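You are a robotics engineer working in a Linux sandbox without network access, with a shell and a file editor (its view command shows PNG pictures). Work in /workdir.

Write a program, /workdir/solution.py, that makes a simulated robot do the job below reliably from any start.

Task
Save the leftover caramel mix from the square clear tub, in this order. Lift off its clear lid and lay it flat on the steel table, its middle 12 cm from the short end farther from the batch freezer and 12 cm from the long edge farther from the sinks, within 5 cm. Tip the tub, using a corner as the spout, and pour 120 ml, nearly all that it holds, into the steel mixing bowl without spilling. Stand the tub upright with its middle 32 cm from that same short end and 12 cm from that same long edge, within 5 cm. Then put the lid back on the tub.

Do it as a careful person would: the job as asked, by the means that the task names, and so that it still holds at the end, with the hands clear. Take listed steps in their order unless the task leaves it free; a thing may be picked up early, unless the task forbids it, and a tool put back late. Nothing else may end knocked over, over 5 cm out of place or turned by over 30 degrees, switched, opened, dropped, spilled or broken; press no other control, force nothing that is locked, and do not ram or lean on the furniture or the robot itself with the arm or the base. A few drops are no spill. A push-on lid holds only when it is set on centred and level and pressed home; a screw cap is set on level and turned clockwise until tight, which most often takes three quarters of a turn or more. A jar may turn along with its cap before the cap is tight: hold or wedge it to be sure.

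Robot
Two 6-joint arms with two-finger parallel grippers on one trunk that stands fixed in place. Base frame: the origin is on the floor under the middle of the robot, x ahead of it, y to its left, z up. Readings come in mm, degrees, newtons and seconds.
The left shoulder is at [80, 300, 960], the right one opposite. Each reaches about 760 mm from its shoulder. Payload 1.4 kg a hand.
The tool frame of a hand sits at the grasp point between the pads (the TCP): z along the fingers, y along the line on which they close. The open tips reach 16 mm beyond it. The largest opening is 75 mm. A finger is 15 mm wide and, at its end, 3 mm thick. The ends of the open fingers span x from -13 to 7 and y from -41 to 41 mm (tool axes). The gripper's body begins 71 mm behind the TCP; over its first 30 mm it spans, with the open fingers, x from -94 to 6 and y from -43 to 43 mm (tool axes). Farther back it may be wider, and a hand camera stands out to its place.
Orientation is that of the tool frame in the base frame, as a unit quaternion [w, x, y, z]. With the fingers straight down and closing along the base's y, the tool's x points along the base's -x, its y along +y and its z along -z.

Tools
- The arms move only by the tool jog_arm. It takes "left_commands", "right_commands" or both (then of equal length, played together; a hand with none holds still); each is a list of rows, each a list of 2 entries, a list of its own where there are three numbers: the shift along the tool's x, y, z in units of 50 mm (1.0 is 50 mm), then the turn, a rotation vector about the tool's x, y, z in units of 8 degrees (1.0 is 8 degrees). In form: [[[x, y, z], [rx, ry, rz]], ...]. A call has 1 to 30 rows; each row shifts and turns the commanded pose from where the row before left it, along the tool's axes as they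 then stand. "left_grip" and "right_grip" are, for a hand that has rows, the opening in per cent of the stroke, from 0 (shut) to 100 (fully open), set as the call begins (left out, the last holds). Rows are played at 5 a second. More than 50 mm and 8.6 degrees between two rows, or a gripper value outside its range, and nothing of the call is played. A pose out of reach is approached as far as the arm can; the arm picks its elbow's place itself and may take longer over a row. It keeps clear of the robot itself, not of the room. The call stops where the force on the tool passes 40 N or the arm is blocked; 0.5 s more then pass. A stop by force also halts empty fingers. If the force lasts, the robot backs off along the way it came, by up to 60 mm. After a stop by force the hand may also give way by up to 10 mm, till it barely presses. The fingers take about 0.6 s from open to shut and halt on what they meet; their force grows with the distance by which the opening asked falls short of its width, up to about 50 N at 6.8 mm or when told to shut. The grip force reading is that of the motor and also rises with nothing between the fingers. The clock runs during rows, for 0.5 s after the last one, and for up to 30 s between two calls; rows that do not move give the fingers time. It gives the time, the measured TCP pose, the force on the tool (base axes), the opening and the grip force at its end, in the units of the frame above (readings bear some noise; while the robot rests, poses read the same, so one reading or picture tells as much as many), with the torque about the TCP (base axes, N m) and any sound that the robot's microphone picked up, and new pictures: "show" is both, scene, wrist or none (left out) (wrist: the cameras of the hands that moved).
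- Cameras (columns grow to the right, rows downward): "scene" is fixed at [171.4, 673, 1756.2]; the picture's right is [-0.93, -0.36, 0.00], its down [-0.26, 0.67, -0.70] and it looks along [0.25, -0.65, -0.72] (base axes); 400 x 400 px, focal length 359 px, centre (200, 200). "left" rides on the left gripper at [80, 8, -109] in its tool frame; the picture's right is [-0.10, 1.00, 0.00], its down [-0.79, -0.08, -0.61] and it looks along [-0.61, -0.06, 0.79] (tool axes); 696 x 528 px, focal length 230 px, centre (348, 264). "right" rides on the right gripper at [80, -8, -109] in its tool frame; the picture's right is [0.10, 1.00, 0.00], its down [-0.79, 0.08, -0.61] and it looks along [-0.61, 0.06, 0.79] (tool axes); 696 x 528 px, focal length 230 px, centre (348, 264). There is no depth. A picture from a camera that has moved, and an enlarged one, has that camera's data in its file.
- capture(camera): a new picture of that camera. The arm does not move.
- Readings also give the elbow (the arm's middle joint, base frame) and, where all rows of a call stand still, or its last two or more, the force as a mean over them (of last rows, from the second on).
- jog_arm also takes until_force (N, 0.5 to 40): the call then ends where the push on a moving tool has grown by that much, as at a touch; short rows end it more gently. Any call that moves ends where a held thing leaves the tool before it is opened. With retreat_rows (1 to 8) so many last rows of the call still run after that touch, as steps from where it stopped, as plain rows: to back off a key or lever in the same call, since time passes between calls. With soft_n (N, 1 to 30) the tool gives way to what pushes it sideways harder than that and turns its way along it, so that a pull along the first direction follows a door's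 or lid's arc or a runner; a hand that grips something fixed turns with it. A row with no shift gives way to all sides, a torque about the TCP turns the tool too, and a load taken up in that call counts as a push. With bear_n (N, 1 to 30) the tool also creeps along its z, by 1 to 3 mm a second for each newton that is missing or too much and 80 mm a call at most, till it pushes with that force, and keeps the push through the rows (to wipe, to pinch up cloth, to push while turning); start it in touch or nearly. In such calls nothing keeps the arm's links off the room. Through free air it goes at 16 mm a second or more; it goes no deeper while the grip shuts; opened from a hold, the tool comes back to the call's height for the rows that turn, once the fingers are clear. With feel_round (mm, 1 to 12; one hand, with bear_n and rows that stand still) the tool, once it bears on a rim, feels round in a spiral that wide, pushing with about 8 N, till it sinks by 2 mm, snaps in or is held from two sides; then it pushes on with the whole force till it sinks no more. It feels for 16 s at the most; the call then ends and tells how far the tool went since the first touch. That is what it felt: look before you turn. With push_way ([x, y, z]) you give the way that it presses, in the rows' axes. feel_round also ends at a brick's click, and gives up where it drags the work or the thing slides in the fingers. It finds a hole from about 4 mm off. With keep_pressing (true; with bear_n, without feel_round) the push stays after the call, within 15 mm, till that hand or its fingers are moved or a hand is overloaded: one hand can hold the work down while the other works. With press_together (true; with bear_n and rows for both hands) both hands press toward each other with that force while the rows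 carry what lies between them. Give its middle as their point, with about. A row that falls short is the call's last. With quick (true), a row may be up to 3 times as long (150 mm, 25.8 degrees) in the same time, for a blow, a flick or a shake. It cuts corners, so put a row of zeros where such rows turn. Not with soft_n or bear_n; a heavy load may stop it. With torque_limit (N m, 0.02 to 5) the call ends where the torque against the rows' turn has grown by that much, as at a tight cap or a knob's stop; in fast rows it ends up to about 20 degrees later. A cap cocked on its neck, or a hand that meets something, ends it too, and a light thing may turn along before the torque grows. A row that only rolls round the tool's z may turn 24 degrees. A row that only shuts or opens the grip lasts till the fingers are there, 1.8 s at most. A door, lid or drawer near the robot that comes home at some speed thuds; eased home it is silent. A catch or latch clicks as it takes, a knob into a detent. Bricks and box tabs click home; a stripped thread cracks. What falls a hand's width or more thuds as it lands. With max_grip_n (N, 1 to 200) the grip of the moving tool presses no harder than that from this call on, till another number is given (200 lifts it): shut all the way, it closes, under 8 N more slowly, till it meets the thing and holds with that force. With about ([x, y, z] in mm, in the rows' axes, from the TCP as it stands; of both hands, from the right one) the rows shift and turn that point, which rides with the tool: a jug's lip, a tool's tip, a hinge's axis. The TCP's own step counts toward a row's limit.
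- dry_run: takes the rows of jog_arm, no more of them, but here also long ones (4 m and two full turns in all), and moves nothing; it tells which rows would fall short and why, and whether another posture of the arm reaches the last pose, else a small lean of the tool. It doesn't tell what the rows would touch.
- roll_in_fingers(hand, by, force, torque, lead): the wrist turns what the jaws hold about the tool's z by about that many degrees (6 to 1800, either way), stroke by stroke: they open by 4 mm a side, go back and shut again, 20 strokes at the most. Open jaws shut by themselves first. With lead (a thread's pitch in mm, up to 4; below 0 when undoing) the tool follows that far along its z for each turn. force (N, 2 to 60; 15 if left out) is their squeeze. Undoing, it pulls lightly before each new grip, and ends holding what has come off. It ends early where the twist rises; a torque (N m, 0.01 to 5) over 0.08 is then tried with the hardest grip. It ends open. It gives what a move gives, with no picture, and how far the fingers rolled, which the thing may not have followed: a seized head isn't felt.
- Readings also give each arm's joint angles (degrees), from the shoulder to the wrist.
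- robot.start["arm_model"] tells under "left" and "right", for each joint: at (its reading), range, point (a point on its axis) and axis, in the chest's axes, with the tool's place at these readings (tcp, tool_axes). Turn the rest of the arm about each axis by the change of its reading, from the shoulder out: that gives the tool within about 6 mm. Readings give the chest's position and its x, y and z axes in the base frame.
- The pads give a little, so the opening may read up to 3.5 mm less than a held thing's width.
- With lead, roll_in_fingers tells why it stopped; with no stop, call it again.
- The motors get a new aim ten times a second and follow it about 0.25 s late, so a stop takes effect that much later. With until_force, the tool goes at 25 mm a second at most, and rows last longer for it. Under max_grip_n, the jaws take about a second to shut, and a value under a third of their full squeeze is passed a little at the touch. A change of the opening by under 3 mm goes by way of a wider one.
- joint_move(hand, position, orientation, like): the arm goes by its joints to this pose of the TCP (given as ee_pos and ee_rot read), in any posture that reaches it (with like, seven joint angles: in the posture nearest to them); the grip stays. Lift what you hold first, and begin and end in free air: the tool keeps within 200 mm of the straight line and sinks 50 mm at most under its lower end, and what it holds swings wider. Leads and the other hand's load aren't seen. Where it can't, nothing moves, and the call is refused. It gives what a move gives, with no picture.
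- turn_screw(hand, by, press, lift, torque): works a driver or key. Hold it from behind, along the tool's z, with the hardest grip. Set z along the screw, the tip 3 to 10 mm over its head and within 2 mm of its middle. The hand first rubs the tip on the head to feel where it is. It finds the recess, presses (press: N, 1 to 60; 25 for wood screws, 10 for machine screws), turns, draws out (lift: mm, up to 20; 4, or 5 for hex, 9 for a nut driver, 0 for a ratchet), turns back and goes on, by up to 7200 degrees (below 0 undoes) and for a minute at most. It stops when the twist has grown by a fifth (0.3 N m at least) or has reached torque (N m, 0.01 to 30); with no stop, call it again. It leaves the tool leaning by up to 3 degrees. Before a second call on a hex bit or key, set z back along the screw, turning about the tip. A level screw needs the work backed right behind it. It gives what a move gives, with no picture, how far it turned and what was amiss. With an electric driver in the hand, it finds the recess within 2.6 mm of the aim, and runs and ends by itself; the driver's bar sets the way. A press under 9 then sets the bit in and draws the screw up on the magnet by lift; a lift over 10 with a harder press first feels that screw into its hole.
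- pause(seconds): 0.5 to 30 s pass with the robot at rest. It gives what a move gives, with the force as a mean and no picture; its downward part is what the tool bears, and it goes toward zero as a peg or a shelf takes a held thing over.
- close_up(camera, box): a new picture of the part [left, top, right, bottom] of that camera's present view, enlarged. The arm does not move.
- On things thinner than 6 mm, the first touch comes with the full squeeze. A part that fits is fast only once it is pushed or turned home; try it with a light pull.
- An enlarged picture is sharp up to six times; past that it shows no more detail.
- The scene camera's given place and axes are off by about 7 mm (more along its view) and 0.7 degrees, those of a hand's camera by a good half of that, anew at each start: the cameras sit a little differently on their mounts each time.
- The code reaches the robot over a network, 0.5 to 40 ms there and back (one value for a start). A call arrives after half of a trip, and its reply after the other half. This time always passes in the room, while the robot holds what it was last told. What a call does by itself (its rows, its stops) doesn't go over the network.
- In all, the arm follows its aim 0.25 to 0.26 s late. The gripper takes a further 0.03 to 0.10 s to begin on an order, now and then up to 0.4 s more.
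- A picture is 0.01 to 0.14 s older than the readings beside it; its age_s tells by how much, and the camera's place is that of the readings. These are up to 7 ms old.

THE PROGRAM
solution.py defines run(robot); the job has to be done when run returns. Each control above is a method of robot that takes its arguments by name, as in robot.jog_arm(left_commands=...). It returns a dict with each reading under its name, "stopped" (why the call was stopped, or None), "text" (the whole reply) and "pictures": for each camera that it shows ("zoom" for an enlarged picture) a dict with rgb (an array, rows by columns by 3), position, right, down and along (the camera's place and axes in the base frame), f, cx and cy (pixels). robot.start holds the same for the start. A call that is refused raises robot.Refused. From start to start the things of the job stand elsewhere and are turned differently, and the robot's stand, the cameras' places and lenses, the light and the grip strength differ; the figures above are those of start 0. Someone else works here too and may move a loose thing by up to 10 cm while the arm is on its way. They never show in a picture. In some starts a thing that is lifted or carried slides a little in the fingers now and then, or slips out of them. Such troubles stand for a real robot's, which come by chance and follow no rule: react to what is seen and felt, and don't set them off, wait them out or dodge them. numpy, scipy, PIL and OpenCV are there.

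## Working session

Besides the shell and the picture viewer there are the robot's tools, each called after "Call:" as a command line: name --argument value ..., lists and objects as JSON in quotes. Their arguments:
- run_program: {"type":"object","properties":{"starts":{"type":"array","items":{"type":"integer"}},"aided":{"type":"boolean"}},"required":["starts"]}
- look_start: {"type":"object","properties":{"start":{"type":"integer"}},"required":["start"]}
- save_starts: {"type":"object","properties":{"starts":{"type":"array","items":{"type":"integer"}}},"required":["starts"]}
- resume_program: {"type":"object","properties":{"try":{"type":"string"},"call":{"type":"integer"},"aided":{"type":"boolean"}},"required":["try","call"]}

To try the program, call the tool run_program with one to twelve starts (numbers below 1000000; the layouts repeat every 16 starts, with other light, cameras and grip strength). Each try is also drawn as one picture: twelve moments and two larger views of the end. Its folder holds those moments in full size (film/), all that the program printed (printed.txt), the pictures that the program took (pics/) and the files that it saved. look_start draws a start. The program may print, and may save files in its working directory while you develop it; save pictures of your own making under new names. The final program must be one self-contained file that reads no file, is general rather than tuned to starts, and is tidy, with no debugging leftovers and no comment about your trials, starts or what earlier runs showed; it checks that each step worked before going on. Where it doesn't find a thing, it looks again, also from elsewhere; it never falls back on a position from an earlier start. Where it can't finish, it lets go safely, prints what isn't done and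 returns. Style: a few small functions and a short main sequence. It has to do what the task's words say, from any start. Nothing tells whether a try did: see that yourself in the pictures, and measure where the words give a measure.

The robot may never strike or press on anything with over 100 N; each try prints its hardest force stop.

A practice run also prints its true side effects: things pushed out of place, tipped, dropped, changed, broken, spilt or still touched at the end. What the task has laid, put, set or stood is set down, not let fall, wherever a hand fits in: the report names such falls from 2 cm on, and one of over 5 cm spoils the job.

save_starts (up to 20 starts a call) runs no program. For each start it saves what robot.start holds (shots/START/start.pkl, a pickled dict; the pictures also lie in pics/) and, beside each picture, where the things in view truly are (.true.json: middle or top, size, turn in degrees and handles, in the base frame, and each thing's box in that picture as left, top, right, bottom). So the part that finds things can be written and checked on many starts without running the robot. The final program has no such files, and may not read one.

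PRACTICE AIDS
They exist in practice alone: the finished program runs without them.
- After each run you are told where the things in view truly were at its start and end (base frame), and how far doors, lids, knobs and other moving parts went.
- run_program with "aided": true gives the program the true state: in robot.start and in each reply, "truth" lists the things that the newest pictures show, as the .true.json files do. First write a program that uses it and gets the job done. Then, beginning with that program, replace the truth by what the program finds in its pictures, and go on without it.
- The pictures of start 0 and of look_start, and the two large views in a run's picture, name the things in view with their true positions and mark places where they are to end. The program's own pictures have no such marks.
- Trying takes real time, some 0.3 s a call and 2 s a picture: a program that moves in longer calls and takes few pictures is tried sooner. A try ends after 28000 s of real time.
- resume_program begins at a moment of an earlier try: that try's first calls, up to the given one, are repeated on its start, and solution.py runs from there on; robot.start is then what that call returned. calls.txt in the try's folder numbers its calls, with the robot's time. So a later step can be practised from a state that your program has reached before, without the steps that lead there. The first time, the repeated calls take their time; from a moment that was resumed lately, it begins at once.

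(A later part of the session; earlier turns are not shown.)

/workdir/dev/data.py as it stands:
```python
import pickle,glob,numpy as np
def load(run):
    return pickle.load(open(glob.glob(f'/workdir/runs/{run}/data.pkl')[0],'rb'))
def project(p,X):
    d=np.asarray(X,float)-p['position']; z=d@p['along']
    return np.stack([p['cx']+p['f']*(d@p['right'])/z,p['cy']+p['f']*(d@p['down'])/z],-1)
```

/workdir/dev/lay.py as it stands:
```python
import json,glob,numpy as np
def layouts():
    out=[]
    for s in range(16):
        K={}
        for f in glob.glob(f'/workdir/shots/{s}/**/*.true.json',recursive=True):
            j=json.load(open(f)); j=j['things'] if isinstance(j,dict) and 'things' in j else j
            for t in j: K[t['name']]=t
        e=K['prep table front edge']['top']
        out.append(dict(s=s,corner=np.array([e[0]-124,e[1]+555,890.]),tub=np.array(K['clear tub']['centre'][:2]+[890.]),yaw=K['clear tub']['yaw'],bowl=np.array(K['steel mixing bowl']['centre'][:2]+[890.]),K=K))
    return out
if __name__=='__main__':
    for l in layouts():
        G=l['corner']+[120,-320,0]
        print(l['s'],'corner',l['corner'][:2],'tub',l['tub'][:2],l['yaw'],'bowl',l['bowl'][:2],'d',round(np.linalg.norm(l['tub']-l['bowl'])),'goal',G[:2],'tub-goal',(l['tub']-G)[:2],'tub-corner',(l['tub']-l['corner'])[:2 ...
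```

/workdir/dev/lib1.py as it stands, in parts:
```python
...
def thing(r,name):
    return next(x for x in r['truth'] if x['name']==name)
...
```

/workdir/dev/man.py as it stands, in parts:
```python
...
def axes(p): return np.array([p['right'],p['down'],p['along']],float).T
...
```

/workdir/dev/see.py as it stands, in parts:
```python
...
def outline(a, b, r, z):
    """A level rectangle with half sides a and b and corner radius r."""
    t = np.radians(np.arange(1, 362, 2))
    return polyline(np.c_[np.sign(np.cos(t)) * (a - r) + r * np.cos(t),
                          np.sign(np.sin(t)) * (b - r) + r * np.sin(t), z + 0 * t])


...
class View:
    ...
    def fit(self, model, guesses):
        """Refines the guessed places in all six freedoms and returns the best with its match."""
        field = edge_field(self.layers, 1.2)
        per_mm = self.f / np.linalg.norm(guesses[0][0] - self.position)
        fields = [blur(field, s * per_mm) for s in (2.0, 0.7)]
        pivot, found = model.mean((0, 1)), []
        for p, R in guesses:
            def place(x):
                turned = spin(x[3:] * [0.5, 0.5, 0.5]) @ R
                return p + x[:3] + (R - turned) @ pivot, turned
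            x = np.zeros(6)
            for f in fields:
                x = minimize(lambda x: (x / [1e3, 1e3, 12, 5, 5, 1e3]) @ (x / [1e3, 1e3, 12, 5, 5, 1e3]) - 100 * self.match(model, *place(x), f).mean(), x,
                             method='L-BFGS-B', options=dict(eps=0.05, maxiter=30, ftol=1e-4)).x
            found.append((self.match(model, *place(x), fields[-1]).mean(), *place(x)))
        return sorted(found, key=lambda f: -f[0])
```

View /workdir/pics/a.png

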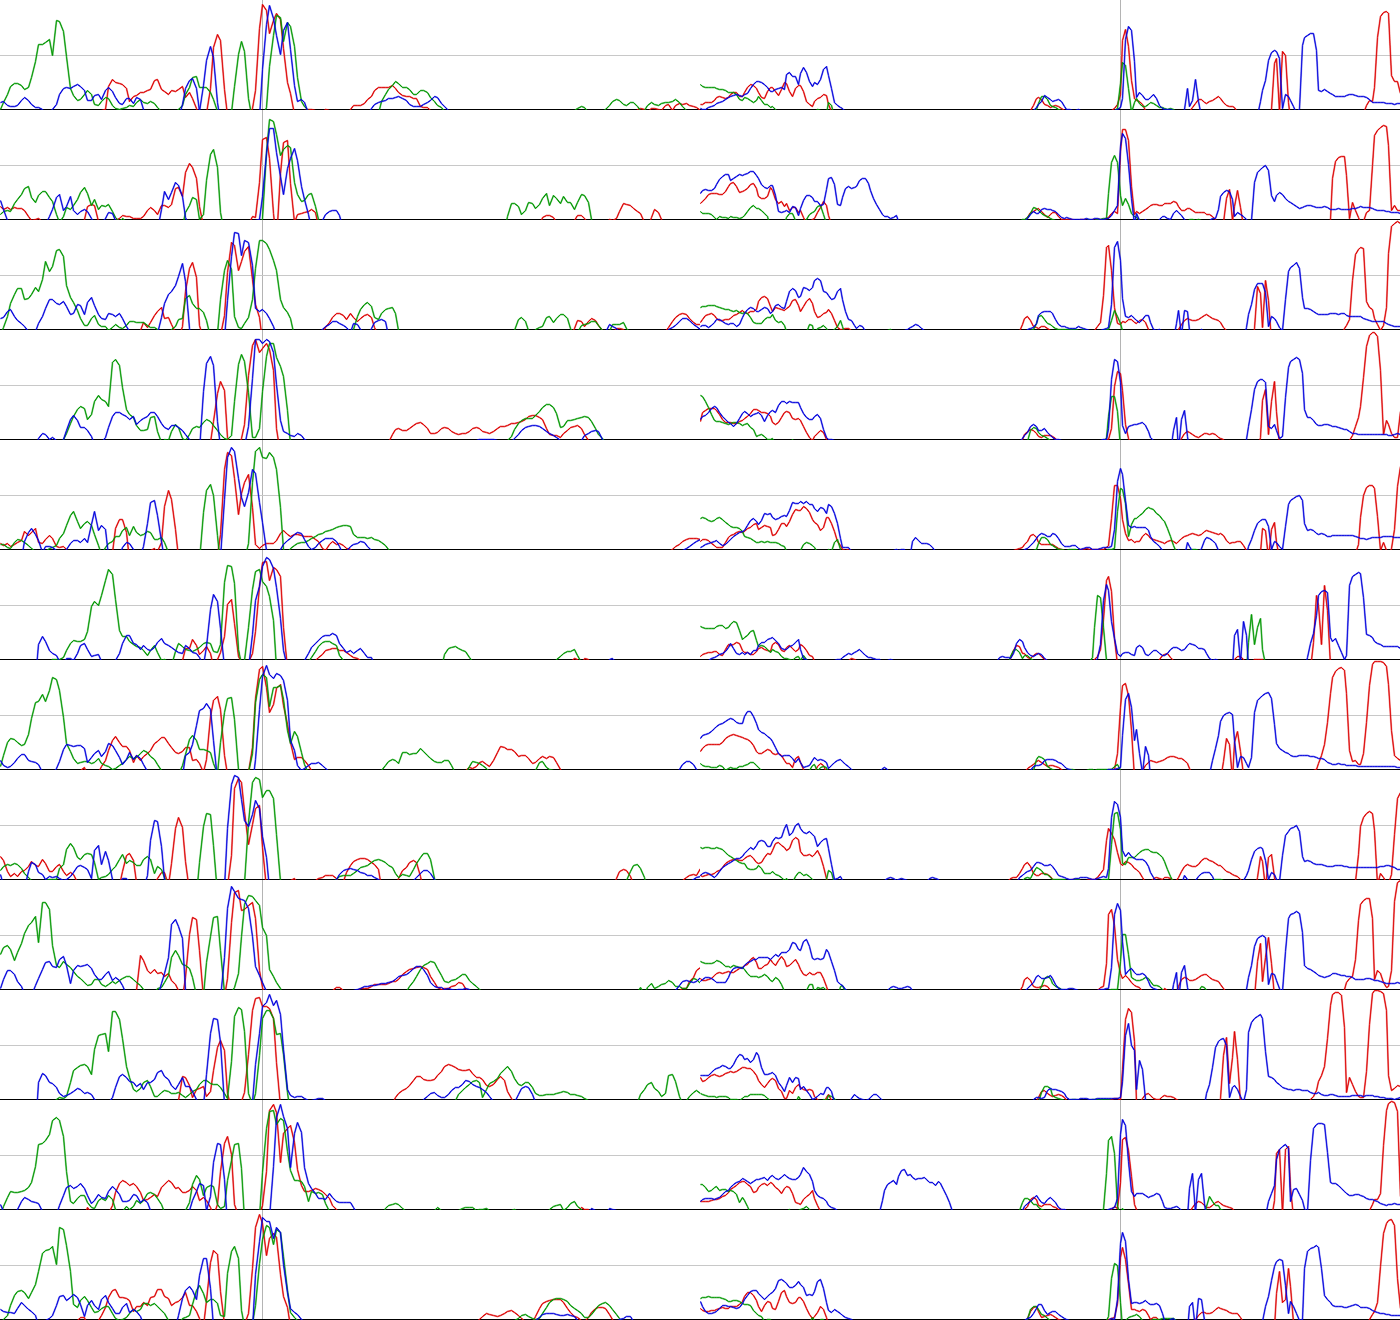

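```bash
mkdir -p /workdir/src; cd /workdir/src; cat > a_head.py <<'E'
"""Takes the lid off the clear tub, pours the caramel into the bowl, stands the tub at its place and closes it.

Lengths are in mm and angles in degrees, in the base frame. A pose is a pair (position, rotation matrix);
a thing's position is the middle of its underside, and its x axis runs along its longer side.
"""
import itertools

import cv2
import numpy as np
from scipy.ndimage import map_coordinates, maximum_filter
from scipy.optimize import minimize
from scipy.spatial.transform import Rotation

TABLE = 890.0                               # height of the table top
LID_PLACE = np.array([116, -120, 0])        # from the table's near left corner
TUB_PLACE = np.array([120, -320, 0])
SEAT = np.array([0, 0, 97])                 # the seated lid, from the tub
POUR_TILT = 85                              # leaves about 5 of the 130 ml in the tub
UP = np.array([0, 0, 1.0])


class Trouble(Exception):
    """A step did not go as it should."""


# ---------------------------------------------------------------- geometry

def spin(vector):
    return cv2.Rodrigues(np.radians(np.array(vector, float)))[0]


def turn(axis, angle):
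    return spin(np.eye(3)['xyz'.index(axis)] * angle)


def rotvec(R):
    return Rotation.from_matrix(R).as_rotvec(degrees=True)


def heading(R, near=0):
    """The direction of a thing's long side, the way round that lies nearest to the given one."""
    return (np.degrees(np.arctan2(R[1, 0], R[0, 0])) - near + 90) % 180 - 90 + near


def apart(a, b):
    return np.hypot(*(a - b)[:2])


def between(a, b, step, turn_step):
    """Evenly spaced poses from a to b, without a."""
    w = rotvec(a[1].T @ b[1])
    n = int(np.ceil(max(np.linalg.norm(b[0] - a[0]) / step, np.linalg.norm(w) / turn_step, 1e-6)))
    return [(a[0] + (b[0] - a[0]) * k / n, a[1] @ spin(w * k / n)) for k in range(1, n + 1)]


def hand(azimuth, lean):
    """Fingers leaning forward from straight down, closing across the azimuth."""
    return turn('z', azimuth) @ turn('y', 180 - lean)


E
cat > b_see.py <<'E'
# ---------------------------------------------------------------- seeing

def polyline(points, step=5.0):
    """A line cut into equal pieces, as an array of [start, end] pairs."""
    points = np.array(points, float)
    run = np.r_[0, np.cumsum(np.linalg.norm(np.diff(points, axis=0), axis=1))]
    at = np.linspace(0, run[-1], int(run[-1] / step) + 1)
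    cut = np.stack([np.interp(at, run, c) for c in points.T], 1)
    return np.stack([cut[:-1], cut[1:]], 1)


def outline(a, b, r, z):
    """A level rectangle with half sides a and b and corner radius r."""
    t = np.radians(np.arange(1, 362, 2))
    return polyline(np.c_[np.sign(np.cos(t)) * (a - r) + r * np.cos(t),
                          np.sign(np.sin(t)) * (b - r) + r * np.sin(t), z + 0 * t])


HANDLE = np.concatenate([polyline([[-32, v, 17], [32, v, 17]], 2.5) for v in (-10, 10)])
LID = np.concatenate([outline(88, 81, 35, 4), outline(71, 64, 19, 4), HANDLE])
RIM = np.concatenate([outline(88, 81, 35, 99), outline(73.5, 66.5, 20, 99)])
FOOT = outline(68, 61, 18, 13)
TUB = np.concatenate([RIM, FOOT])
CLOSED_TUB = np.concatenate([LID + SEAT, FOOT])
BOWL = outline(129, 129, 129, 123)


def edge_field(layers, sigma):
    """Each pixel's edge direction as a doubled angle; faint edges count nearly as much as strong ones."""
    smooth = cv2.GaussianBlur(layers, (0, 0), sigma)
    along = cv2.Sobel(smooth, -1, 0, 1) - 1j * cv2.Sobel(smooth, -1, 1, 0)
    power = (np.abs(along) ** 2).sum(2)
    if np.isnan(power).all():
        return np.zeros(power.shape, np.complex64)
    noise = np.nanpercentile(power, 30) + 0.01
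    return (np.nan_to_num((along ** 2).sum(2)) / (np.nan_to_num(power) + 12 * noise)).astype(np.complex64)


def blur(field, sigma):
    return cv2.GaussianBlur(field.real, (0, 0), sigma) + 1j * cv2.GaussianBlur(field.imag, (0, 0), sigma)


class View:
    """A picture and its camera. Pixels are complex numbers: column + row * 1j."""

    def __init__(self, picture):
        self.rgb = picture['rgb']
        self.position = np.array(picture['position'], float)
        self.axes = np.array([picture[k] for k in ('right', 'down', 'along')], float).T
        self.f, self.centre = picture['f'], complex(picture['cx'] - 0.5, picture['cy'] - 0.5)
        self.layers = self.rgb.astype(np.float32) @ np.float32([[0.33, 0.15], [0.34, 0], [0.33, -0.15]])

    def carry(self, old, new):
        """Moves the camera as it would ride from the old pose to the new."""
        R = new[1] @ old[1].T
        self.position, self.axes = new[0] + R @ (self.position - old[0]), R @ self.axes
        return self

    def project(self, points):
        d = (points - self.position) @ self.axes
        return self.centre + self.f * (d[..., 0] + 1j * d[..., 1]) / np.maximum(d[..., 2], 1)

    def lines(self):
        """The straight lines in the picture: the normals of their planes of sight, and their lengths."""
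        grey = cv2.cvtColor(self.rgb, cv2.COLOR_RGB2GRAY)
        ends = cv2.createLineSegmentDetector(cv2.LSD_REFINE_STD, 0.8, 0.6, 1.0).detect(grey)[0].reshape(-1, 2, 2)
        column, row = ends.mean(1).T
        gripper = (row > 225) & (abs(column - 348) < 215) & (map_coordinates(grey, [row, column], order=0) < 70)
        length = np.linalg.norm(ends[:, 0] - ends[:, 1], axis=1)
        u = (ends @ [1, 1j] - self.centre) / self.f
        rays = np.stack([u.real, u.imag, np.ones(u.shape)], -1) @ self.axes.T
        normals = np.cross(rays[:, 0], rays[:, 1])
        keep = (length > 18) & ~gripper
        return (normals / np.linalg.norm(normals, axis=1, keepdims=True))[keep], length[keep]

    def edges_on_plane(self, xs, ys, z):
        """The edge field of the picture laid onto a level plane; rows run along y."""
        u = self.project(np.stack([*np.meshgrid(xs, ys), np.full((len(ys), len(xs)), z)], -1))
        pixels = self.f * (xs[1] - xs[0]) / np.linalg.norm([xs.mean(), ys.mean(), z] - self.position)
        smooth = cv2.GaussianBlur(self.layers, (0, 0), max(0.3, pixels / 2))
        flat = cv2.remap(smooth, np.float32(u.real), np.float32(u.imag), cv2.INTER_CUBIC, borderValue=(np.nan,) * 2)
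        return edge_field(flat, 1.0)

    def search(self, model, near, reach):
        """The likeliest upright poses of a model within reach of a point."""
        n, pad, yaws = int(reach / 2), 70, np.arange(0, 180, 4)
        grid = np.arange(-2 * (n + pad), 2 * (n + pad) + 1.0)
        middles, ways = model.mean(1), (model[:, 1] - model[:, 0]) @ [1, 1j, 0]
        fields = {z: blur(self.edges_on_plane(near[0] + grid, near[1] + grid, near[2] + z), 2.0)[::2, ::2]
                  for z in set(middles[:, 2])}
        votes = np.zeros((len(yaws), 2 * n + 1, 2 * n + 1), np.float32)
        for vote, twist in zip(votes, np.exp(1j * np.radians(yaws))):
            for at, way, z in zip(middles @ [1, 1j, 0] * twist / 2, ways * twist, middles[:, 2]):
                i, j = pad + round(at.imag), pad + round(at.real)
                vote += (fields[z][i:i + 2 * n + 1, j:j + 2 * n + 1] * np.complex64(way.conjugate() / way)).real
        peaks = np.argwhere(votes == maximum_filter(votes, (5, 5, 5), mode='wrap'))
        best = peaks[np.argsort(-votes[tuple(peaks.T)])[:6]]
        return [(near + [2 * (j - n), 2 * (i - n), 0], turn('z', yaws[k])) for k, i, j in best]

    def match(self, model, p, R, field):
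        """How well the picture's edges run along the model's, up to 1."""
        u = self.project(p + model @ R.T)
        at, way = u.mean(1), u[:, 1] - u[:, 0]
        return (map_coordinates(field, [at.imag, at.real], order=1) * way.conj() / way).real.mean()

    def fit(self, model, guesses):
        """Refines the guessed poses in all six freedoms; gives the best as (match, position, rotation)."""
        sharp = edge_field(self.layers, 1.2)
        per_mm = self.f / np.linalg.norm(guesses[0][0] - self.position)
        fields = [blur(sharp, mm * per_mm) for mm in (2.0, 0.7)]
        pivot, found = model.mean((0, 1)), []
        for p, R in guesses:
            def shifted(x):
                turned = spin(x[3:] / 2) @ R
                return p + x[:3] + (R - turned) @ pivot, turned

            def cost(x, field):
                return np.sum((x[2:5] / [12, 5, 5]) ** 2) - 100 * self.match(model, *shifted(x), field)

            x = np.zeros(6)
            for field in fields:
                x = minimize(cost, x, (field,), 'L-BFGS-B', options=dict(eps=0.05, maxiter=30, ftol=1e-4)).x
            found.append((self.match(model, *shifted(x), fields[-1]), *shifted(x)))
        return max(found, key=lambda f: f[0])


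def upright(model, p, R):
    """A fitted pose with its slight tilt taken out, about the model's top."""
    top = UP * model[..., 2].max()
    return p + R @ top - top, turn('z', heading(R))


def table_corner(views, tub):
    """The table's near left corner: going outward from the tub, the first long lines that two views share."""
    def first_line(at, supports):
        sharp = [maximum_filter(s - np.maximum(median_filter(s, 41), 0), 9) for s in supports]
        shared = np.flatnonzero(np.sort(sharp, 0)[-2] > 0.35)
        if not len(shared):
            raise Trouble("the table's edges were not found")
        around = slice(shared[0], shared[0] + 12)
        return at[around][np.sum(supports, 0)[around].argmax()]

    xs, ys = tub[0] - np.arange(30, 450, 2.0), tub[1] + np.arange(-100, 330, 2.0)
    x = first_line(xs, [-v.edges_on_plane(xs[::-1], ys, tub[2]).real.mean(0)[::-1] for v in views])
    xs, ys = x + np.arange(20, 400, 2.0), tub[1] + np.arange(150, 750, 2.0)
    y = first_line(ys, [v.edges_on_plane(xs, ys, tub[2]).real.mean(1) for v in views])
    return np.array([x, y, tub[2]])


E
sed -i 's/from scipy.ndimage import map_coordinates, maximum_filter/from scipy.ndimage import map_coordinates, maximum_filter, median_filter/' a_head.py
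cat > c_arm.py <<'E'
# ---------------------------------------------------------------- arms

LOW = np.array([-140, -88, 30, -88, -88, -118.0])       # base, shoulder, elbow, wrist pitch, yaw, roll
HIGH = np.array([140, 118, 175, 88, 88, 118.0])
LINKS = np.array([264, 252.3, 74])
ELBOW_ZERO = 13.75
WRIST = np.array([-43.7, 0, -166.3])                    # from the TCP, in tool axes
PARK = [10, -35, 125, 65, 0, 0]                         # of the left arm; the right one mirrors it
LOOKOUTS = [[-15, -40, 115, 65, 0, 0], [5, -30, 90, 80, 0, 0], [-35, -15, 75, 78, 0, 0]]


class Arm:
    """One arm with its camera. It learns how far its wrist is from the readings and its joints from their aims."""

    def __init__(self, robot, side):
        self.robot, self.side, self.sign = robot, side, 1 if side == 'left' else -1
        self.shoulder = np.array([60, 300 * self.sign, 960.0])
        self.offset = np.zeros(6)
        self.picked = None
        self.read(robot.start)
        self.command = self.reading
        self.settle()
        self.eye = View(robot.start['pictures'][side]).carry(self.reading, (np.zeros(3), np.eye(3)))

    def pose(self, q):
        slopes = np.radians(np.cumsum(q[1:4]) - [0, ELBOW_ZERO, 0])
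        R = turn('z', q[0]) @ turn('y', sum(q[1:4])) @ turn('x', q[4]) @ turn('z', q[5])
        wrist = turn('z', q[0]) @ [20 + LINKS @ np.sin(slopes), 0, LINKS @ np.cos(slopes)]
        return self.shoulder + wrist - R @ WRIST, R

    def joints(self, p, R):
        """The joint angles for a pose; beyond the arm's length the elbow reads straight."""
        w = p + R @ WRIST - self.shoulder
        base = np.degrees(np.arctan2(w[1], w[0]))
        M = turn('z', -base) @ R
        slope = np.arctan2(M[0, 2], M[2, 2]) % (2 * np.pi)
        (a, b, c), r, h = LINKS, np.hypot(w[0], w[1]) - 20, w[2]
        r, h = r - c * np.sin(slope), h - c * np.cos(slope)
        bend = np.arccos(np.clip((r * r + h * h - a * a - b * b) / (2 * a * b), -1, 1))
        shoulder = np.degrees(np.arctan2(r, h) - np.arctan2(b * np.sin(bend), a + b * np.cos(bend)))
        elbow = np.degrees(bend) + ELBOW_ZERO
        yaw, roll = np.degrees([-np.arcsin(np.clip(M[1, 2], -1, 1)), np.arctan2(M[1, 0], M[1, 1])])
        return np.array([base, shoulder, elbow, np.degrees(slope) - shoulder - elbow, yaw, roll])

    def room(self, *poses):
        """How far the joints stay from their limits at these poses."""
        q = np.array([self.joints(*pose) for pose in poses]) - self.offset
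        return min((q - LOW).min(), (HIGH - q).min())

    def read(self, reply):
        w, x, y, z = reply[self.side + '_ee_rot']
        self.reading = np.array(reply[self.side + '_ee_pos'], float), Rotation.from_quat([x, y, z, w]).as_matrix()
        self.p, self.R = self.pose(self.joints(*self.reading) + self.offset)
        self.gap = reply[self.side + '_finger_gap']

    def settle(self):
        """Takes where the hand has come to rest as its aim."""
        self.aim = self.p, self.R
        self.lag = self.joints(*self.command) - self.joints(*self.aim)

    def follow(self, poses, step=30, turn_step=6, learn=1.0, slack=np.inf, opening=None, rest=0):
        """Moves in straight lines through the poses. Pass learn=0 where the hand touches something."""
        way = [self.aim]
        for goal in poses:
            way += between(way[-1], goal, step, turn_step)
        if poses and self.room(*way[1:]) < min(-2, self.room(way[0]) - 0.5):
            raise Trouble(f'the {self.side} hand cannot reach {way[-1][0].round()}')
        rows, command = [], self.command
        for aim in way[1:]:
            q = np.clip(self.joints(*aim) + self.lag, LOW + [0, 1, -8, 1, 1, 1], HIGH - 1)
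            for p, R in between(command, self.pose(q), 48, 8):
                rows.append([(command[1].T @ (p - command[0]) / 50).tolist(), (rotvec(command[1].T @ R) / 8).tolist()])
                command = p, R
        rows += [[[0, 0, 0], [0, 0, 0]]] * rest
        grip = {} if opening is None else {self.side + '_grip': opening / 0.75}
        for i in range(0, len(rows), 30):
            reply = self.robot.jog_arm(**{self.side + '_commands': rows[i:i + 30]}, **grip)
            self.read(reply)
            if reply['stopped'] or 'out of reach' in reply['text']:
                self.command = self.reading
                self.settle()
                raise Trouble(f"the {self.side} arm stopped: {reply['stopped'] or 'out of reach'}")
        self.aim, self.command = way[-1], command
        if self.p[2] - self.aim[0][2] > slack:
            raise Trouble(f'the {self.side} hand met something on its way down')
        self.lag += learn * (self.joints(*command) - self.joints(self.p, self.R) - self.lag)

    def move(self, p, R=None, **how):
        self.follow([(p, self.aim[1] if R is None else R)], **how)

    def shift(self, by, **how):
        self.move(self.aim[0] + by, **how)

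    def swing(self, p, R, **how):
        """Goes to a pose by turning the joints evenly."""
        a, b = self.joints(*self.aim), self.joints(p, R)
        self.follow([self.pose(a + (b - a) * k / 4) for k in range(1, 5)], **how)

    def posture(self, q):
        self.swing(*self.pose(np.multiply(q, [self.sign, 1, 1, 1, 1, 1]) + self.offset))

    def grip(self, opening):
        self.follow([], opening=opening, rest=4, learn=0)

    def view(self, points=None):
        """A picture from the hand's camera, enlarged around the points if there are any."""
        if points is None:
            picture = self.robot.capture(camera=self.side)['pictures'][self.side]
        else:
            u = self.eye.project((points - self.p) @ self.R).ravel()
            size = np.array(self.eye.rgb.shape[1::-1])
            low, high = np.clip([[u.real.min(), u.imag.min()], [u.real.max(), u.imag.max()]], 0, size)
            half = size / 2 * np.clip(((high - low) / size).max(), 0.2, 1)
            middle = np.clip((low + high) / 2, half, size - half)
            box = np.r_[middle - half, middle + half].round().astype(int).tolist()
            picture = self.robot.close_up(camera=self.side, box=box)['pictures']['zoom']
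        return View(picture).carry(self.reading, (self.p, self.R))

    def look_around(self):
        """Takes wide pictures, and finds the wrist's offsets at which the room's lines in them come out square."""
        shots = []
        for q in LOOKOUTS:
            self.posture(q)
            view = self.view()
            shots.append((view, self.p, self.R, self.joints(self.p, self.R), *view.lines()))

        def squareness(changes, tolerance):
            total = 0
            for _, _, R, q, normals, length in shots:
                wrists = Rotation.from_euler('YXZ', np.atleast_2d(changes) + [sum(q[1:4]), *q[4:]], degrees=True)
                askew = np.abs(turn('z', q[0]) @ wrists.as_matrix() @ (normals @ R).T).min(1)
                total += (length.clip(0, 150) / (1 + askew ** 2 / (tolerance ** 2 + (0.35 / length) ** 2))).sum(1)
            return total

        grid = np.array(list(itertools.product(np.arange(-10.5, 11, 1.5), repeat=3)))
        change = grid[squareness(grid, 0.018).argmax()]
        for size in (0.5, 0.15):
            change = change + (grid * size / 7)[squareness(change + grid * size / 7, 0.007).argmax()]
        change = np.r_[0, 0, 0, change]
        self.offset = self.offset + change
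        self.p, self.R = self.pose(self.joints(*self.reading) + self.offset)
        self.settle()
        return [view.carry((p, R), self.pose(q + change)) for view, p, R, q, _, _ in shots]


E
cat > ../dev/t6.py <<'E'
import sys,time,glob
for f in ('a_head','b_see','c_arm'): exec(open(f'/workdir/src/{f}.py').read())
from data import load
from lay import layouts
np.set_printoptions(precision=1,suppress=True,linewidth=170)
LY=layouts()
class Fake(Arm):
    def __init__(s,D): s.D=[D[2],D[0],D[1]]; s.side='left'; s.sign=1; s.shoulder=np.array([60,300,960.]); s.offset=np.zeros(6)
    def posture(s,q): s.d=s.D.pop(0); s.reading=s.command=s.d['arm']; s.p,s.R=s.reading
    def view(s): return View(s.d['pic'])
for s in [0,1,2,3,4,6,7,8,9,13,14,15]:
    a=Fake(load(f'016_start{s}')); l=LY[s]; t0=time.time(); V=a.look_around(); t1=time.time()
    sc,p,R=V[-1].fit(CLOSED_TUB,V[-1].search(CLOSED_TUB,np.array([530,20,890.]),220)); p,R=upright(CLOSED_TUB,p,R); t2=time.time()
    print(s,a.offset[3:],round(sc,2),p-l['tub'],round(heading(R,l['yaw'])-l['yaw'],1),'corner',table_corner(V,p)-l['corner'],round(t1-t0,1),round(t2-t1,1))
E
cd ../dev; python t6.py
```

```text
0 [-0.6  1.  -0.4] 0.56 [15.  -0.9  4.1] -1.8 corner [ 3.  -0.9  4.1] 0.3 1.9
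1 [ 1.3 -0.6  2. ] 0.65 [2.5 0.3 3.7] -3.1 corner [-3.5 -0.7  3.7] 0.3 1.7
2 [-5.8  2.8  0.1] 0.5 [15.5 -6.  -2.1] -87.5 corner [16.5 -8.  -2.1] 0.2 2.3
3 [-1.4  0.7 -2.8] 0.5 [10.1 -6.1  2.9] -1.4 corner [ 8.1 -6.1  2.9] 0.2 1.9
4 [-3.5  1.3 -0.1] 0.51 [16.1  0.4  1.3] -1.9 corner [13.1 -3.6  1.3] 0.3 1.9
6 [ 1.1 -2.5  0.5] 0.62 [ 2.6 -5.8 -7.8] -1.2 corner [ 0.6 -0.8 -7.8] 0.2 1.8
7 [1.6 0.4 1. ] 0.52 [-5.2  0.3  5.9] -1.6 corner [-15.2  -0.7   5.9] 0.2 1.9
8 [-3.4 -0.1 -0.6] 0.43 [31.7 -1.  -6.3] 88.7 corner [17.7 -1.  -6.3] 0.2 1.9
9 [-4.2 -1.5 -0.5] 0.43 [19.5  3.5 -1.8] 0.4 corner [10.5  4.5 -1.8] 0.3 1.9
13 [ 1.4  0.1 -0.9] 0.5 [-0.3  0.3 -2.7] -90.0 corner [-1.3  6.3 -2.7] 0.3 1.9
14 [ 3.6  0.9 -3.5] 0.6 [ -9.2 -14.8  -2.3] 0.3 corner [-12.2  -5.8  -2.3] 0.2 1.9
15 [0.7 1.1 1.3] 0.48 [ 15.2 -14.  -11.5] -88.5 corner [ 12.2   3.  -11.5] 0.3 1.9
```

```bash
cd /workdir/src; cat > d_steps.py <<'E'
# ---------------------------------------------------------------- finding things

def viewpoint(arm, target, distance, aside):
    """The steepest pose within reach from which the camera sees a point at that distance."""
    azimuth = np.degrees(np.arctan2(*(target - arm.shoulder)[1::-1])) + aside
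    for down in range(55, 10, -5):
        R = hand(azimuth, 81 - down)
        p = target - turn('z', azimuth) @ turn('y', down) @ [distance, 0, 0] - R @ arm.eye.position
        if arm.room((p, R)) > 5:
            break
    return p, R


def find(arm, model, near):
    """The upright pose of a thing; it looks from other places until it sees it well and in the middle."""
    for distance, aside in ((340, 0), (350, 15), (350, -15), (430, 0), (340, 0)):
        arm.swing(*viewpoint(arm, near + model.mean((0, 1)) * 0.8, distance, aside))
        view = arm.view(near + model * [1.5, 1.5, 1])
        match, p, R = view.fit(model, view.search(model, near, 140))
        if match > 0.36:
            if apart(p, near) < 45:
                return upright(model, p, R)
            near = np.r_[p[:2], near[2]]
    raise Trouble('a thing was not found')


def confirm(arm, model, thing):
    """A close look just before a grasp; it corrects the pose, or tells that the thing has gone."""
    p, R = thing
    view = arm.view(p + model * 1.2 @ R.T)
    match, p, R = view.fit(model, [(p + R @ d, R) for d in ([0, 0, 0], [6, 0, 0], [-6, 0, 0], [0, 6, 0], [0, -6, 0])])
    if match < 0.25:
        raise Trouble('a thing is no longer where it was seen')
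    return upright(model, p, R)


# ---------------------------------------------------------------- the lid

def lid_grasp(arm, lid, goal):
    """How to hold the handle so that both places are within reach: lean, and angle to the handle."""
    def poses(thing, azimuth, lean):
        R = hand(azimuth, lean)
        return [(thing[0] + UP * 13, R), (np.r_[thing[0][:2], TABLE + 165], R)]

    options = [(lean + 1.2 * abs(skew), lean, skew) for lean in range(45, 72, 2) for skew in range(-35, 36, 5)
               if arm.room(*poses(lid, heading(lid[1], -25) + skew, lean), *poses(goal, heading(goal[1], -25), lean)) > 4]
    if not options:
        raise Trouble('the lid is out of reach')
    return min(options)[1:]


def carry_lid(arm, model, thing, goal):
    """Takes the lid by its handle and sets it down at the goal, where the hand still holds it."""
    def lid_of(thing):
        return thing[0] + (SEAT if model is CLOSED_TUB else 0), thing[1]

    lean, skew = lid_grasp(arm, lid_of(thing), goal)
    azimuth = heading(thing[1], -25) + skew
    arm.move(lid_of(thing)[0] + turn('z', azimuth) @ [-65, 0, 100], hand(azimuth, lean), opening=65)
    p, R = lid_of(confirm(arm, model, thing))
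    azimuth = heading(R, azimuth) + skew
    handle = p + UP * 16
    arm.move(handle + UP * 45, hand(azimuth, lean))
    arm.move(handle + UP * 22, step=8, learn=0.5)
    arm.move(handle - UP * 6, step=8, learn=0, slack=22)
    arm.grip(0)
    if not 12 < arm.gap < 24:
        raise Trouble("the lid's handle was missed")
    arm.picked = arm.aim
    ahead = (turn('z', -azimuth) @ (arm.p - handle))[0]
    arm.shift(UP * 25, step=8)
    arm.shift(UP * 25, step=10)
    R = hand(heading(goal[1], -25), lean)
    p = goal[0] + turn('z', heading(goal[1], -25)) @ [ahead, 0, 16]
    arm.follow([(np.r_[arm.aim[0][:2], TABLE + 165], arm.aim[1]), (np.r_[p[:2], TABLE + 165], R)])
    arm.move(p + UP * 40)
    arm.move(p + UP * 18, step=8, learn=0.7)
    arm.move(p - UP * 5, step=6, learn=0)


def let_go(arm, opening, way=UP):
    """Opens the fingers and draws the hand clear."""
    arm.grip(opening)
    arm.picked = None
    arm.settle()
    arm.shift(way * 30, step=8)
    arm.shift(way * 35, step=10)


def seat_lid(arm):
    """Bears lightly on the lid with loose fingers and circles, so that it drops into the rim."""
    arm.grip(25)
    p, R = arm.aim[0] - UP * 4, arm.aim[1]
    radii = np.r_[np.linspace(8, 18, 10), np.linspace(18, 8, 10)]
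    circle = [p + turn('z', 40 * k) @ [r, 0, 0] for k, r in enumerate(radii)]
    arm.follow([(at, R) for at in [p, *circle, p]], learn=0)


# ---------------------------------------------------------------- the tub

class Pinch:
    """A hold on the tub's side wall. The hand is rolled outward so that rim and wall wedge between the pads."""
    KINDS = ((55, 30, 8, 24), (60, 26, 8, 27), (48, 36, 5, 20), (64, 21, 10, 29))       # lean, depth, along, roll

    def __init__(self, sign, quarter, kind):
        lean, depth, along, roll = kind
        self.quarter, self.half = quarter, np.array((81, 88) if quarter % 2 else (88, 81))
        self.rolled = turn('x', -sign * roll)
        self.p = np.array([along, sign * (self.half[1] - 8), 100]) - self.rolled @ UP * depth
        self.R = self.rolled @ hand(0, lean)

    def frame(self, tub):
        """The tub's pose with x along the held wall."""
        return tub[0], turn('z', heading(tub[1]) + 90 * self.quarter)

    def at(self, frame, back=0, out=0):
        """The hand's pose on the tub, or drawn back and out from it."""
        return frame[0] + frame[1] @ (self.p + self.rolled @ [-back, 0, out]), frame[1] @ self.R

    def pouring(self, bowl, toward, tilt):
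        """The hand's pose with the wall's far corner tipped over the bowl, the tub just clear of its rim."""
        T = turn('z', toward) @ turn('y', tilt) @ turn('z', 45)
        spout = np.r_[(self.half - 14) * [1, -1], 100]
        corners = np.array([[60, -57, 0], [60, 57, 0], [-60, -57, 0], [80, -77, 100]])
        height = 155 - ((corners - spout) @ T.T)[:, 2].min()
        return self.at((bowl + turn('z', toward) @ [-15, 0, height] - T @ spout, T))


def pinches(arm):
    return [Pinch(arm.sign, quarter, kind) for kind in Pinch.KINDS for quarter in (0, 1, -1)]


def pinch_room(arm, pinch, frame):
    return arm.room(pinch.at(frame), pinch.at(frame, 0, 65), pinch.at(frame, 80, 110))


def clear_of_bowl(pinch, frame, bowl):
    """Whether the hand's body stays off the bowl's rim."""
    return apart(frame[0] + frame[1] @ [-22, -54 - pinch.half[1], 0], bowl) > 145


def plan_pour(arm, tub, bowl):
    """A pinch and a direction with which the tub can be taken and poured, or None."""
    best, plan = 3, None
    for pinch in pinches(arm):
        frame = pinch.frame(tub)
        room = pinch_room(arm, pinch, frame)
        if room > best and clear_of_bowl(pinch, frame, bowl):
            turning, toward = max((arm.room(*(pinch.pouring(bowl, toward, t) for t in (10, 45, POUR_TILT + 5))), toward)
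                                  for toward in range(-110, -45, 5))
            if min(room, turning, 10) > best:
                best, plan = min(room, turning, 10), (pinch, toward)
    return plan


def take_tub(arm, pinch, tub):
    arm.move(*pinch.at(pinch.frame(tub), 80, 110), opening=42)
    frame = pinch.frame(tub)
    tub = confirm(arm, TUB, tub)
    frame = tub[0], turn('z', heading(tub[1] @ turn('z', 90 * pinch.quarter), heading(frame[1])))
    arm.move(*pinch.at(frame, 0, 85))
    arm.move(*pinch.at(frame, 0, 58), step=10, learn=0.7)
    arm.move(*pinch.at(frame, 0, 8), step=10, learn=0.7, slack=16)
    arm.move(*pinch.at(frame), step=10, learn=0, slack=16)
    arm.grip(0)
    if not 10 < arm.gap < 22:
        raise Trouble("the tub's wall was missed")
    arm.picked = arm.aim
    return frame


def raised(arm, pose, by):
    """The pose lifted, and drawn back as far as the arm's reach asks."""
    for back in range(0, 200, 10):
        high = pose[0] + [-back, 0, by], pose[1]
        if arm.room(high) > 3:
            break
    return high


def slide_tub(arm, tub, goal):
    """Slides the tub over the table to a pose."""
    angle = heading(goal[1], heading(tub[1])) - heading(tub[1])

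    def there(pinch):
        return goal[0], turn('z', angle) @ pinch.frame(tub)[1]

    pinch = max(pinches(arm), key=lambda c: min(pinch_room(arm, c, c.frame(tub)), pinch_room(arm, c, there(c)), 10))
    frame = take_tub(arm, pinch, tub)
    end = np.r_[goal[0][:2], frame[0][2]], there(pinch)[1]
    arm.move(*pinch.at(end), step=8, turn_step=3, learn=0)
    let_go(arm, 42, end[1] @ pinch.rolled @ UP)
    arm.move(*pinch.at(end, 80, 110))


def pour(arm, pinch, toward, bowl):
    start = arm.aim
    for height in (20, 40, 70, 100, 145):
        arm.move(*raised(arm, start, height), step=12)
    arm.follow([pinch.pouring(bowl, toward, tilt) for tilt in (10, 25, 40)], step=20, turn_step=4)
    arm.move(*pinch.pouring(bowl, toward, 45), turn_step=2)
    view = arm.view(bowl + BOWL * [1.8, 1.8, 1])
    match, seen, _ = view.fit(BOWL, view.search(BOWL, bowl, 140))
    for tilt in (55, 65, 75, 81, POUR_TILT):
        arm.follow([pinch.pouring(bowl, toward, t) for t in (tilt - 3, tilt)], step=10, turn_step=1.5)
    arm.robot.pause(seconds=6)
    arm.view()
    arm.follow([pinch.pouring(bowl, toward, tilt) for tilt in (70, 45, 20, 10)], step=20, turn_step=5)


def stand_tub(arm, pinch, goal):
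    """Stands the held tub as near to the goal as the arm reaches, turned so that the other hand can put the lid on."""
    inward = (arm.shoulder - goal) * [1, 1, 0] / apart(arm.shoulder, goal)
    for short in range(0, 200, 10):
        frames = [(goal + inward * short, turn('z', azimuth)) for azimuth in range(-40, 75, 5)]
        options = [(abs(heading(f[1] @ turn('z', 90 * pinch.quarter), -20) + 20) - 2 * min(room, 15), k)
                   for k, f in enumerate(frames) for room in [pinch_room(arm, pinch, f)] if room > 4]
        if options:
            break
    frame = frames[min(options)[1]]
    p, R = pinch.at(frame)
    arm.move(*raised(arm, (p, R), 145))
    arm.move(*raised(arm, (p, R), 60))
    arm.move(p + UP * 28, R, step=10)
    arm.move(p - UP * 16, R, step=6, learn=0)
    let_go(arm, 42, frame[1] @ pinch.rolled @ UP)
    arm.move(*pinch.at(frame, 80, 110))
    return frame[0]


# ---------------------------------------------------------------- the job

def first_sight(views, model, near):
    return max((view.fit(model, view.search(model, near, 220)) for view in views), key=lambda f: f[0])[1]


def run(robot):
    left, right = Arm(robot, 'left'), Arm(robot, 'right')
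    for arm in (left, right):
        arm.move(np.r_[arm.p[0] - 15, arm.p[1], max(arm.p[2], TABLE + 80)])
        arm.posture(PARK)
    bowl = first_sight(right.look_around()[1:2], BOWL, np.array([520, -280, TABLE]))
    right.posture(PARK)
    views = left.look_around()
    tub = find(left, CLOSED_TUB, first_sight(views[2:], CLOSED_TUB, np.array([520, 20, TABLE])))
    corner = table_corner(views, tub[0])

    carry_lid(left, CLOSED_TUB, tub, (corner + LID_PLACE, np.eye(3)))
    let_go(left, 50)
    lid = find(left, LID, corner + LID_PLACE)
    left.posture(PARK)

    for _ in range(3):
        bowl = find(right, BOWL, bowl)[0]
        tub = find(right, TUB, np.r_[tub[0][:2], bowl[2]])
        plan = plan_pour(right, tub, bowl)
        if plan:
            break
        right.posture(PARK)
        shifts = sorted(itertools.product(range(-40, 41, 20), range(0, 101, 20), [0]), key=np.linalg.norm)
        shift = next(s for s in shifts if tub[0][0] + s[0] > corner[0] + 75 and plan_pour(right, (tub[0] + s, tub[1]), bowl + [0, 15, 0]))
        tub = find(left, TUB, np.r_[tub[0][:2], corner[2]])
        slide_tub(left, tub, (tub[0] + shift, tub[1]))
        tub = tub[0] + shift, tub[1]
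        left.posture(PARK)
    pinch, toward = plan
    frame = take_tub(right, pinch, tub)
    pour(right, pinch, toward, np.r_[bowl[:2], frame[0][2]])
    at = stand_tub(right, pinch, np.r_[(corner + TUB_PLACE)[:2], frame[0][2]])
    right.posture(PARK)

    for _ in range(3):
        tub = find(left, TUB, np.r_[at[:2], corner[2]])
        if apart(tub[0], corner + TUB_PLACE) < 25 and -55 < heading(tub[1], -20) < 15:
            break
        at = corner + TUB_PLACE
        slide_tub(left, tub, (at, turn('z', -15)))
    lid = find(left, LID, lid[0])
    carry_lid(left, LID, lid, (tub[0] + SEAT, tub[1]))
    seat_lid(left)
    let_go(left, 50)
    find(left, CLOSED_TUB, tub[0])
    left.posture(PARK)
E
cat > z_dev.py <<'E'


# ================= development diagnostics (not part of the final program)
import pickle, traceback, sys
np.set_printoptions(precision=1, suppress=True, linewidth=200)
KNOWN, DATA, CLOCK = {}, [], [0, 0]
def log(*a):
    with open('log.txt', 'a') as f: print(f'[{CLOCK[1]:3d} {CLOCK[0]:5.1f}]', *a, file=f)
def state():
    return ' | '.join(f"{n[:5]} {[int(c) for c in KNOWN[n]['centre']]} y{KNOWN[n]['yaw']:.0f} t{KNOWN[n]['tilt']}" for n in ('pan lid', 'clear tub', 'steel mixing bowl') if n in KNOWN)
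class Spy:
    def __init__(s, robot):
        s.robot, s.start, s.Refused = robot, robot.start, robot.Refused; s.take(robot.start)
    def take(s, r):
        for t in r.get('truth') or []: KNOWN[t['name']] = t
        CLOCK[0] = r.get('time_s', CLOCK[0])
    def __getattr__(s, n):
        def call(**k):
            r = getattr(s.robot, n)(**k); s.take(r); CLOCK[1] += 1
            if r.get('stopped') or 'sound' in r['text'].lower() or 'heard' in r['text'].lower(): log('REPLY', r['text'][:600].replace('\n', ' / '))
            return r
        return call
def model_name(m):
    return next((k for k, v in globals().items() if v is m), '?')
_fit, _follow, _init, _run = View.fit, Arm.follow, View.__init__, run
def init(s, picture):
    _init(s, picture); s.raw = picture
def fit(s, model, guesses, *a, **k):
    r = _fit(s, model, guesses, *a, **k); name = model_name(model); who = sys._getframe(1).f_code.co_name
    t = KNOWN.get({'LID': 'pan lid', 'BOWL': 'steel mixing bowl'}.get(name, 'clear tub')); p, R = upright(model, *r[1:3]); e = ''
    if t: e = f"err {p - (np.array(t['centre']) - [0, 0, t['size'][2] / 2])} yaw {heading(R, t['yaw']) - t['yaw']:.1f}"
    log(f'FIT {len(DATA)} {who} {name} {r[0]:.2f} {p} h{heading(R):.0f} tilt {rotvec(r[2] @ turn("z", -np.degrees(np.arctan2(r[2][1,0], r[2][0,0]))))[:2]}', e, '::', state())
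    DATA.append(dict(who=who, name=name, pic=s.raw, position=s.position, axes=s.axes, guesses=guesses, result=r, truth=dict(KNOWN)))
    return r
def follow(s, poses, **k):
    try: _follow(s, poses, **k)
    finally: log('  ', s.side[0], [f.name for f in traceback.extract_stack()[:-1] if f.name not in ('move', 'shift', 'follow', 'swing', 'posture', 'grip')][-1], s.aim[0], 'err', s.p - s.aim[0], 'rot', rotvec(s.R @ s.aim[1].T), 'gap', s.gap, 'room', round(s.room(s.aim)))
    if KNOWN and PEEK and (k.get('opening') is not None and not poses or k.get('learn') == 0):
        s.robot.close_up(camera='scene', box=[0, 0, 400, 400]) if False else s.robot.capture(camera='scene'); log('     true', state(), 'tcp', s.p)
PEEK = False
View.fit, Arm.follow, View.__init__ = fit, follow, init
def run(robot):
    try: _run(Spy(robot))
    except BaseException: print(traceback.format_exc()[-500:]); log(traceback.format_exc())
    pickle.dump(DATA, open('data.pkl', 'wb'))
E
cat > build.sh <<'E'
#!/bin/bash
cd /workdir/src
cat a_head.py b_see.py c_arm.py d_steps.py > ../solution.py
if [ "$1" != final ]; then cat z_dev.py >> ../solution.py; fi
if [ "$1" = peek ]; then echo "PEEK = True" >> ../solution.py; fi
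python -m py_compile ../solution.py && wc -l ../solution.py; rm -rf ../__pycache__
E
chmod +x build.sh; ./build.sh peek
```

```text
683 ../solution.py
```

Call:
run_program --starts '[2]' --aided true

```text
start 2: the program ran to its end; ended at 188 s after 135 calls; force stops 0; side effects: none; picture: runs/017_start2/film.png
truly, at the start (base frame, mm): pan lid middle [509.0, -10.0, 996.0], turned -178.0 degrees; prep table front edge top [504.0, -135.0, 890.0], turned -90.0 degrees; clear tub middle [509.0, -10.0, 940.0], turned -178.0 degrees; steel mixing bowl middle [530.0, -240.0, 952.0], turned -90.0 degrees; ice cream scoop middle [675.0, 260.0, 903.0], turned -86.0 degrees
truly, at the end (base frame, mm): pan lid middle [521.0, 100.0, 996.0], turned 160.0 degrees; prep table front edge top [504.0, -135.0, 890.0], turned -90.0 degrees; clear tub middle [520.0, 102.0, 940.0], turned 160.0 degrees; steel mixing bowl middle [530.0, -240.0, 952.0], turned -90.0 degrees
truly, parts that move: kitchen scale tare button slides from 0 (shut) to 2 (open) mm: -0 at the start, -0 to -0 on the way, -0 at the end
```

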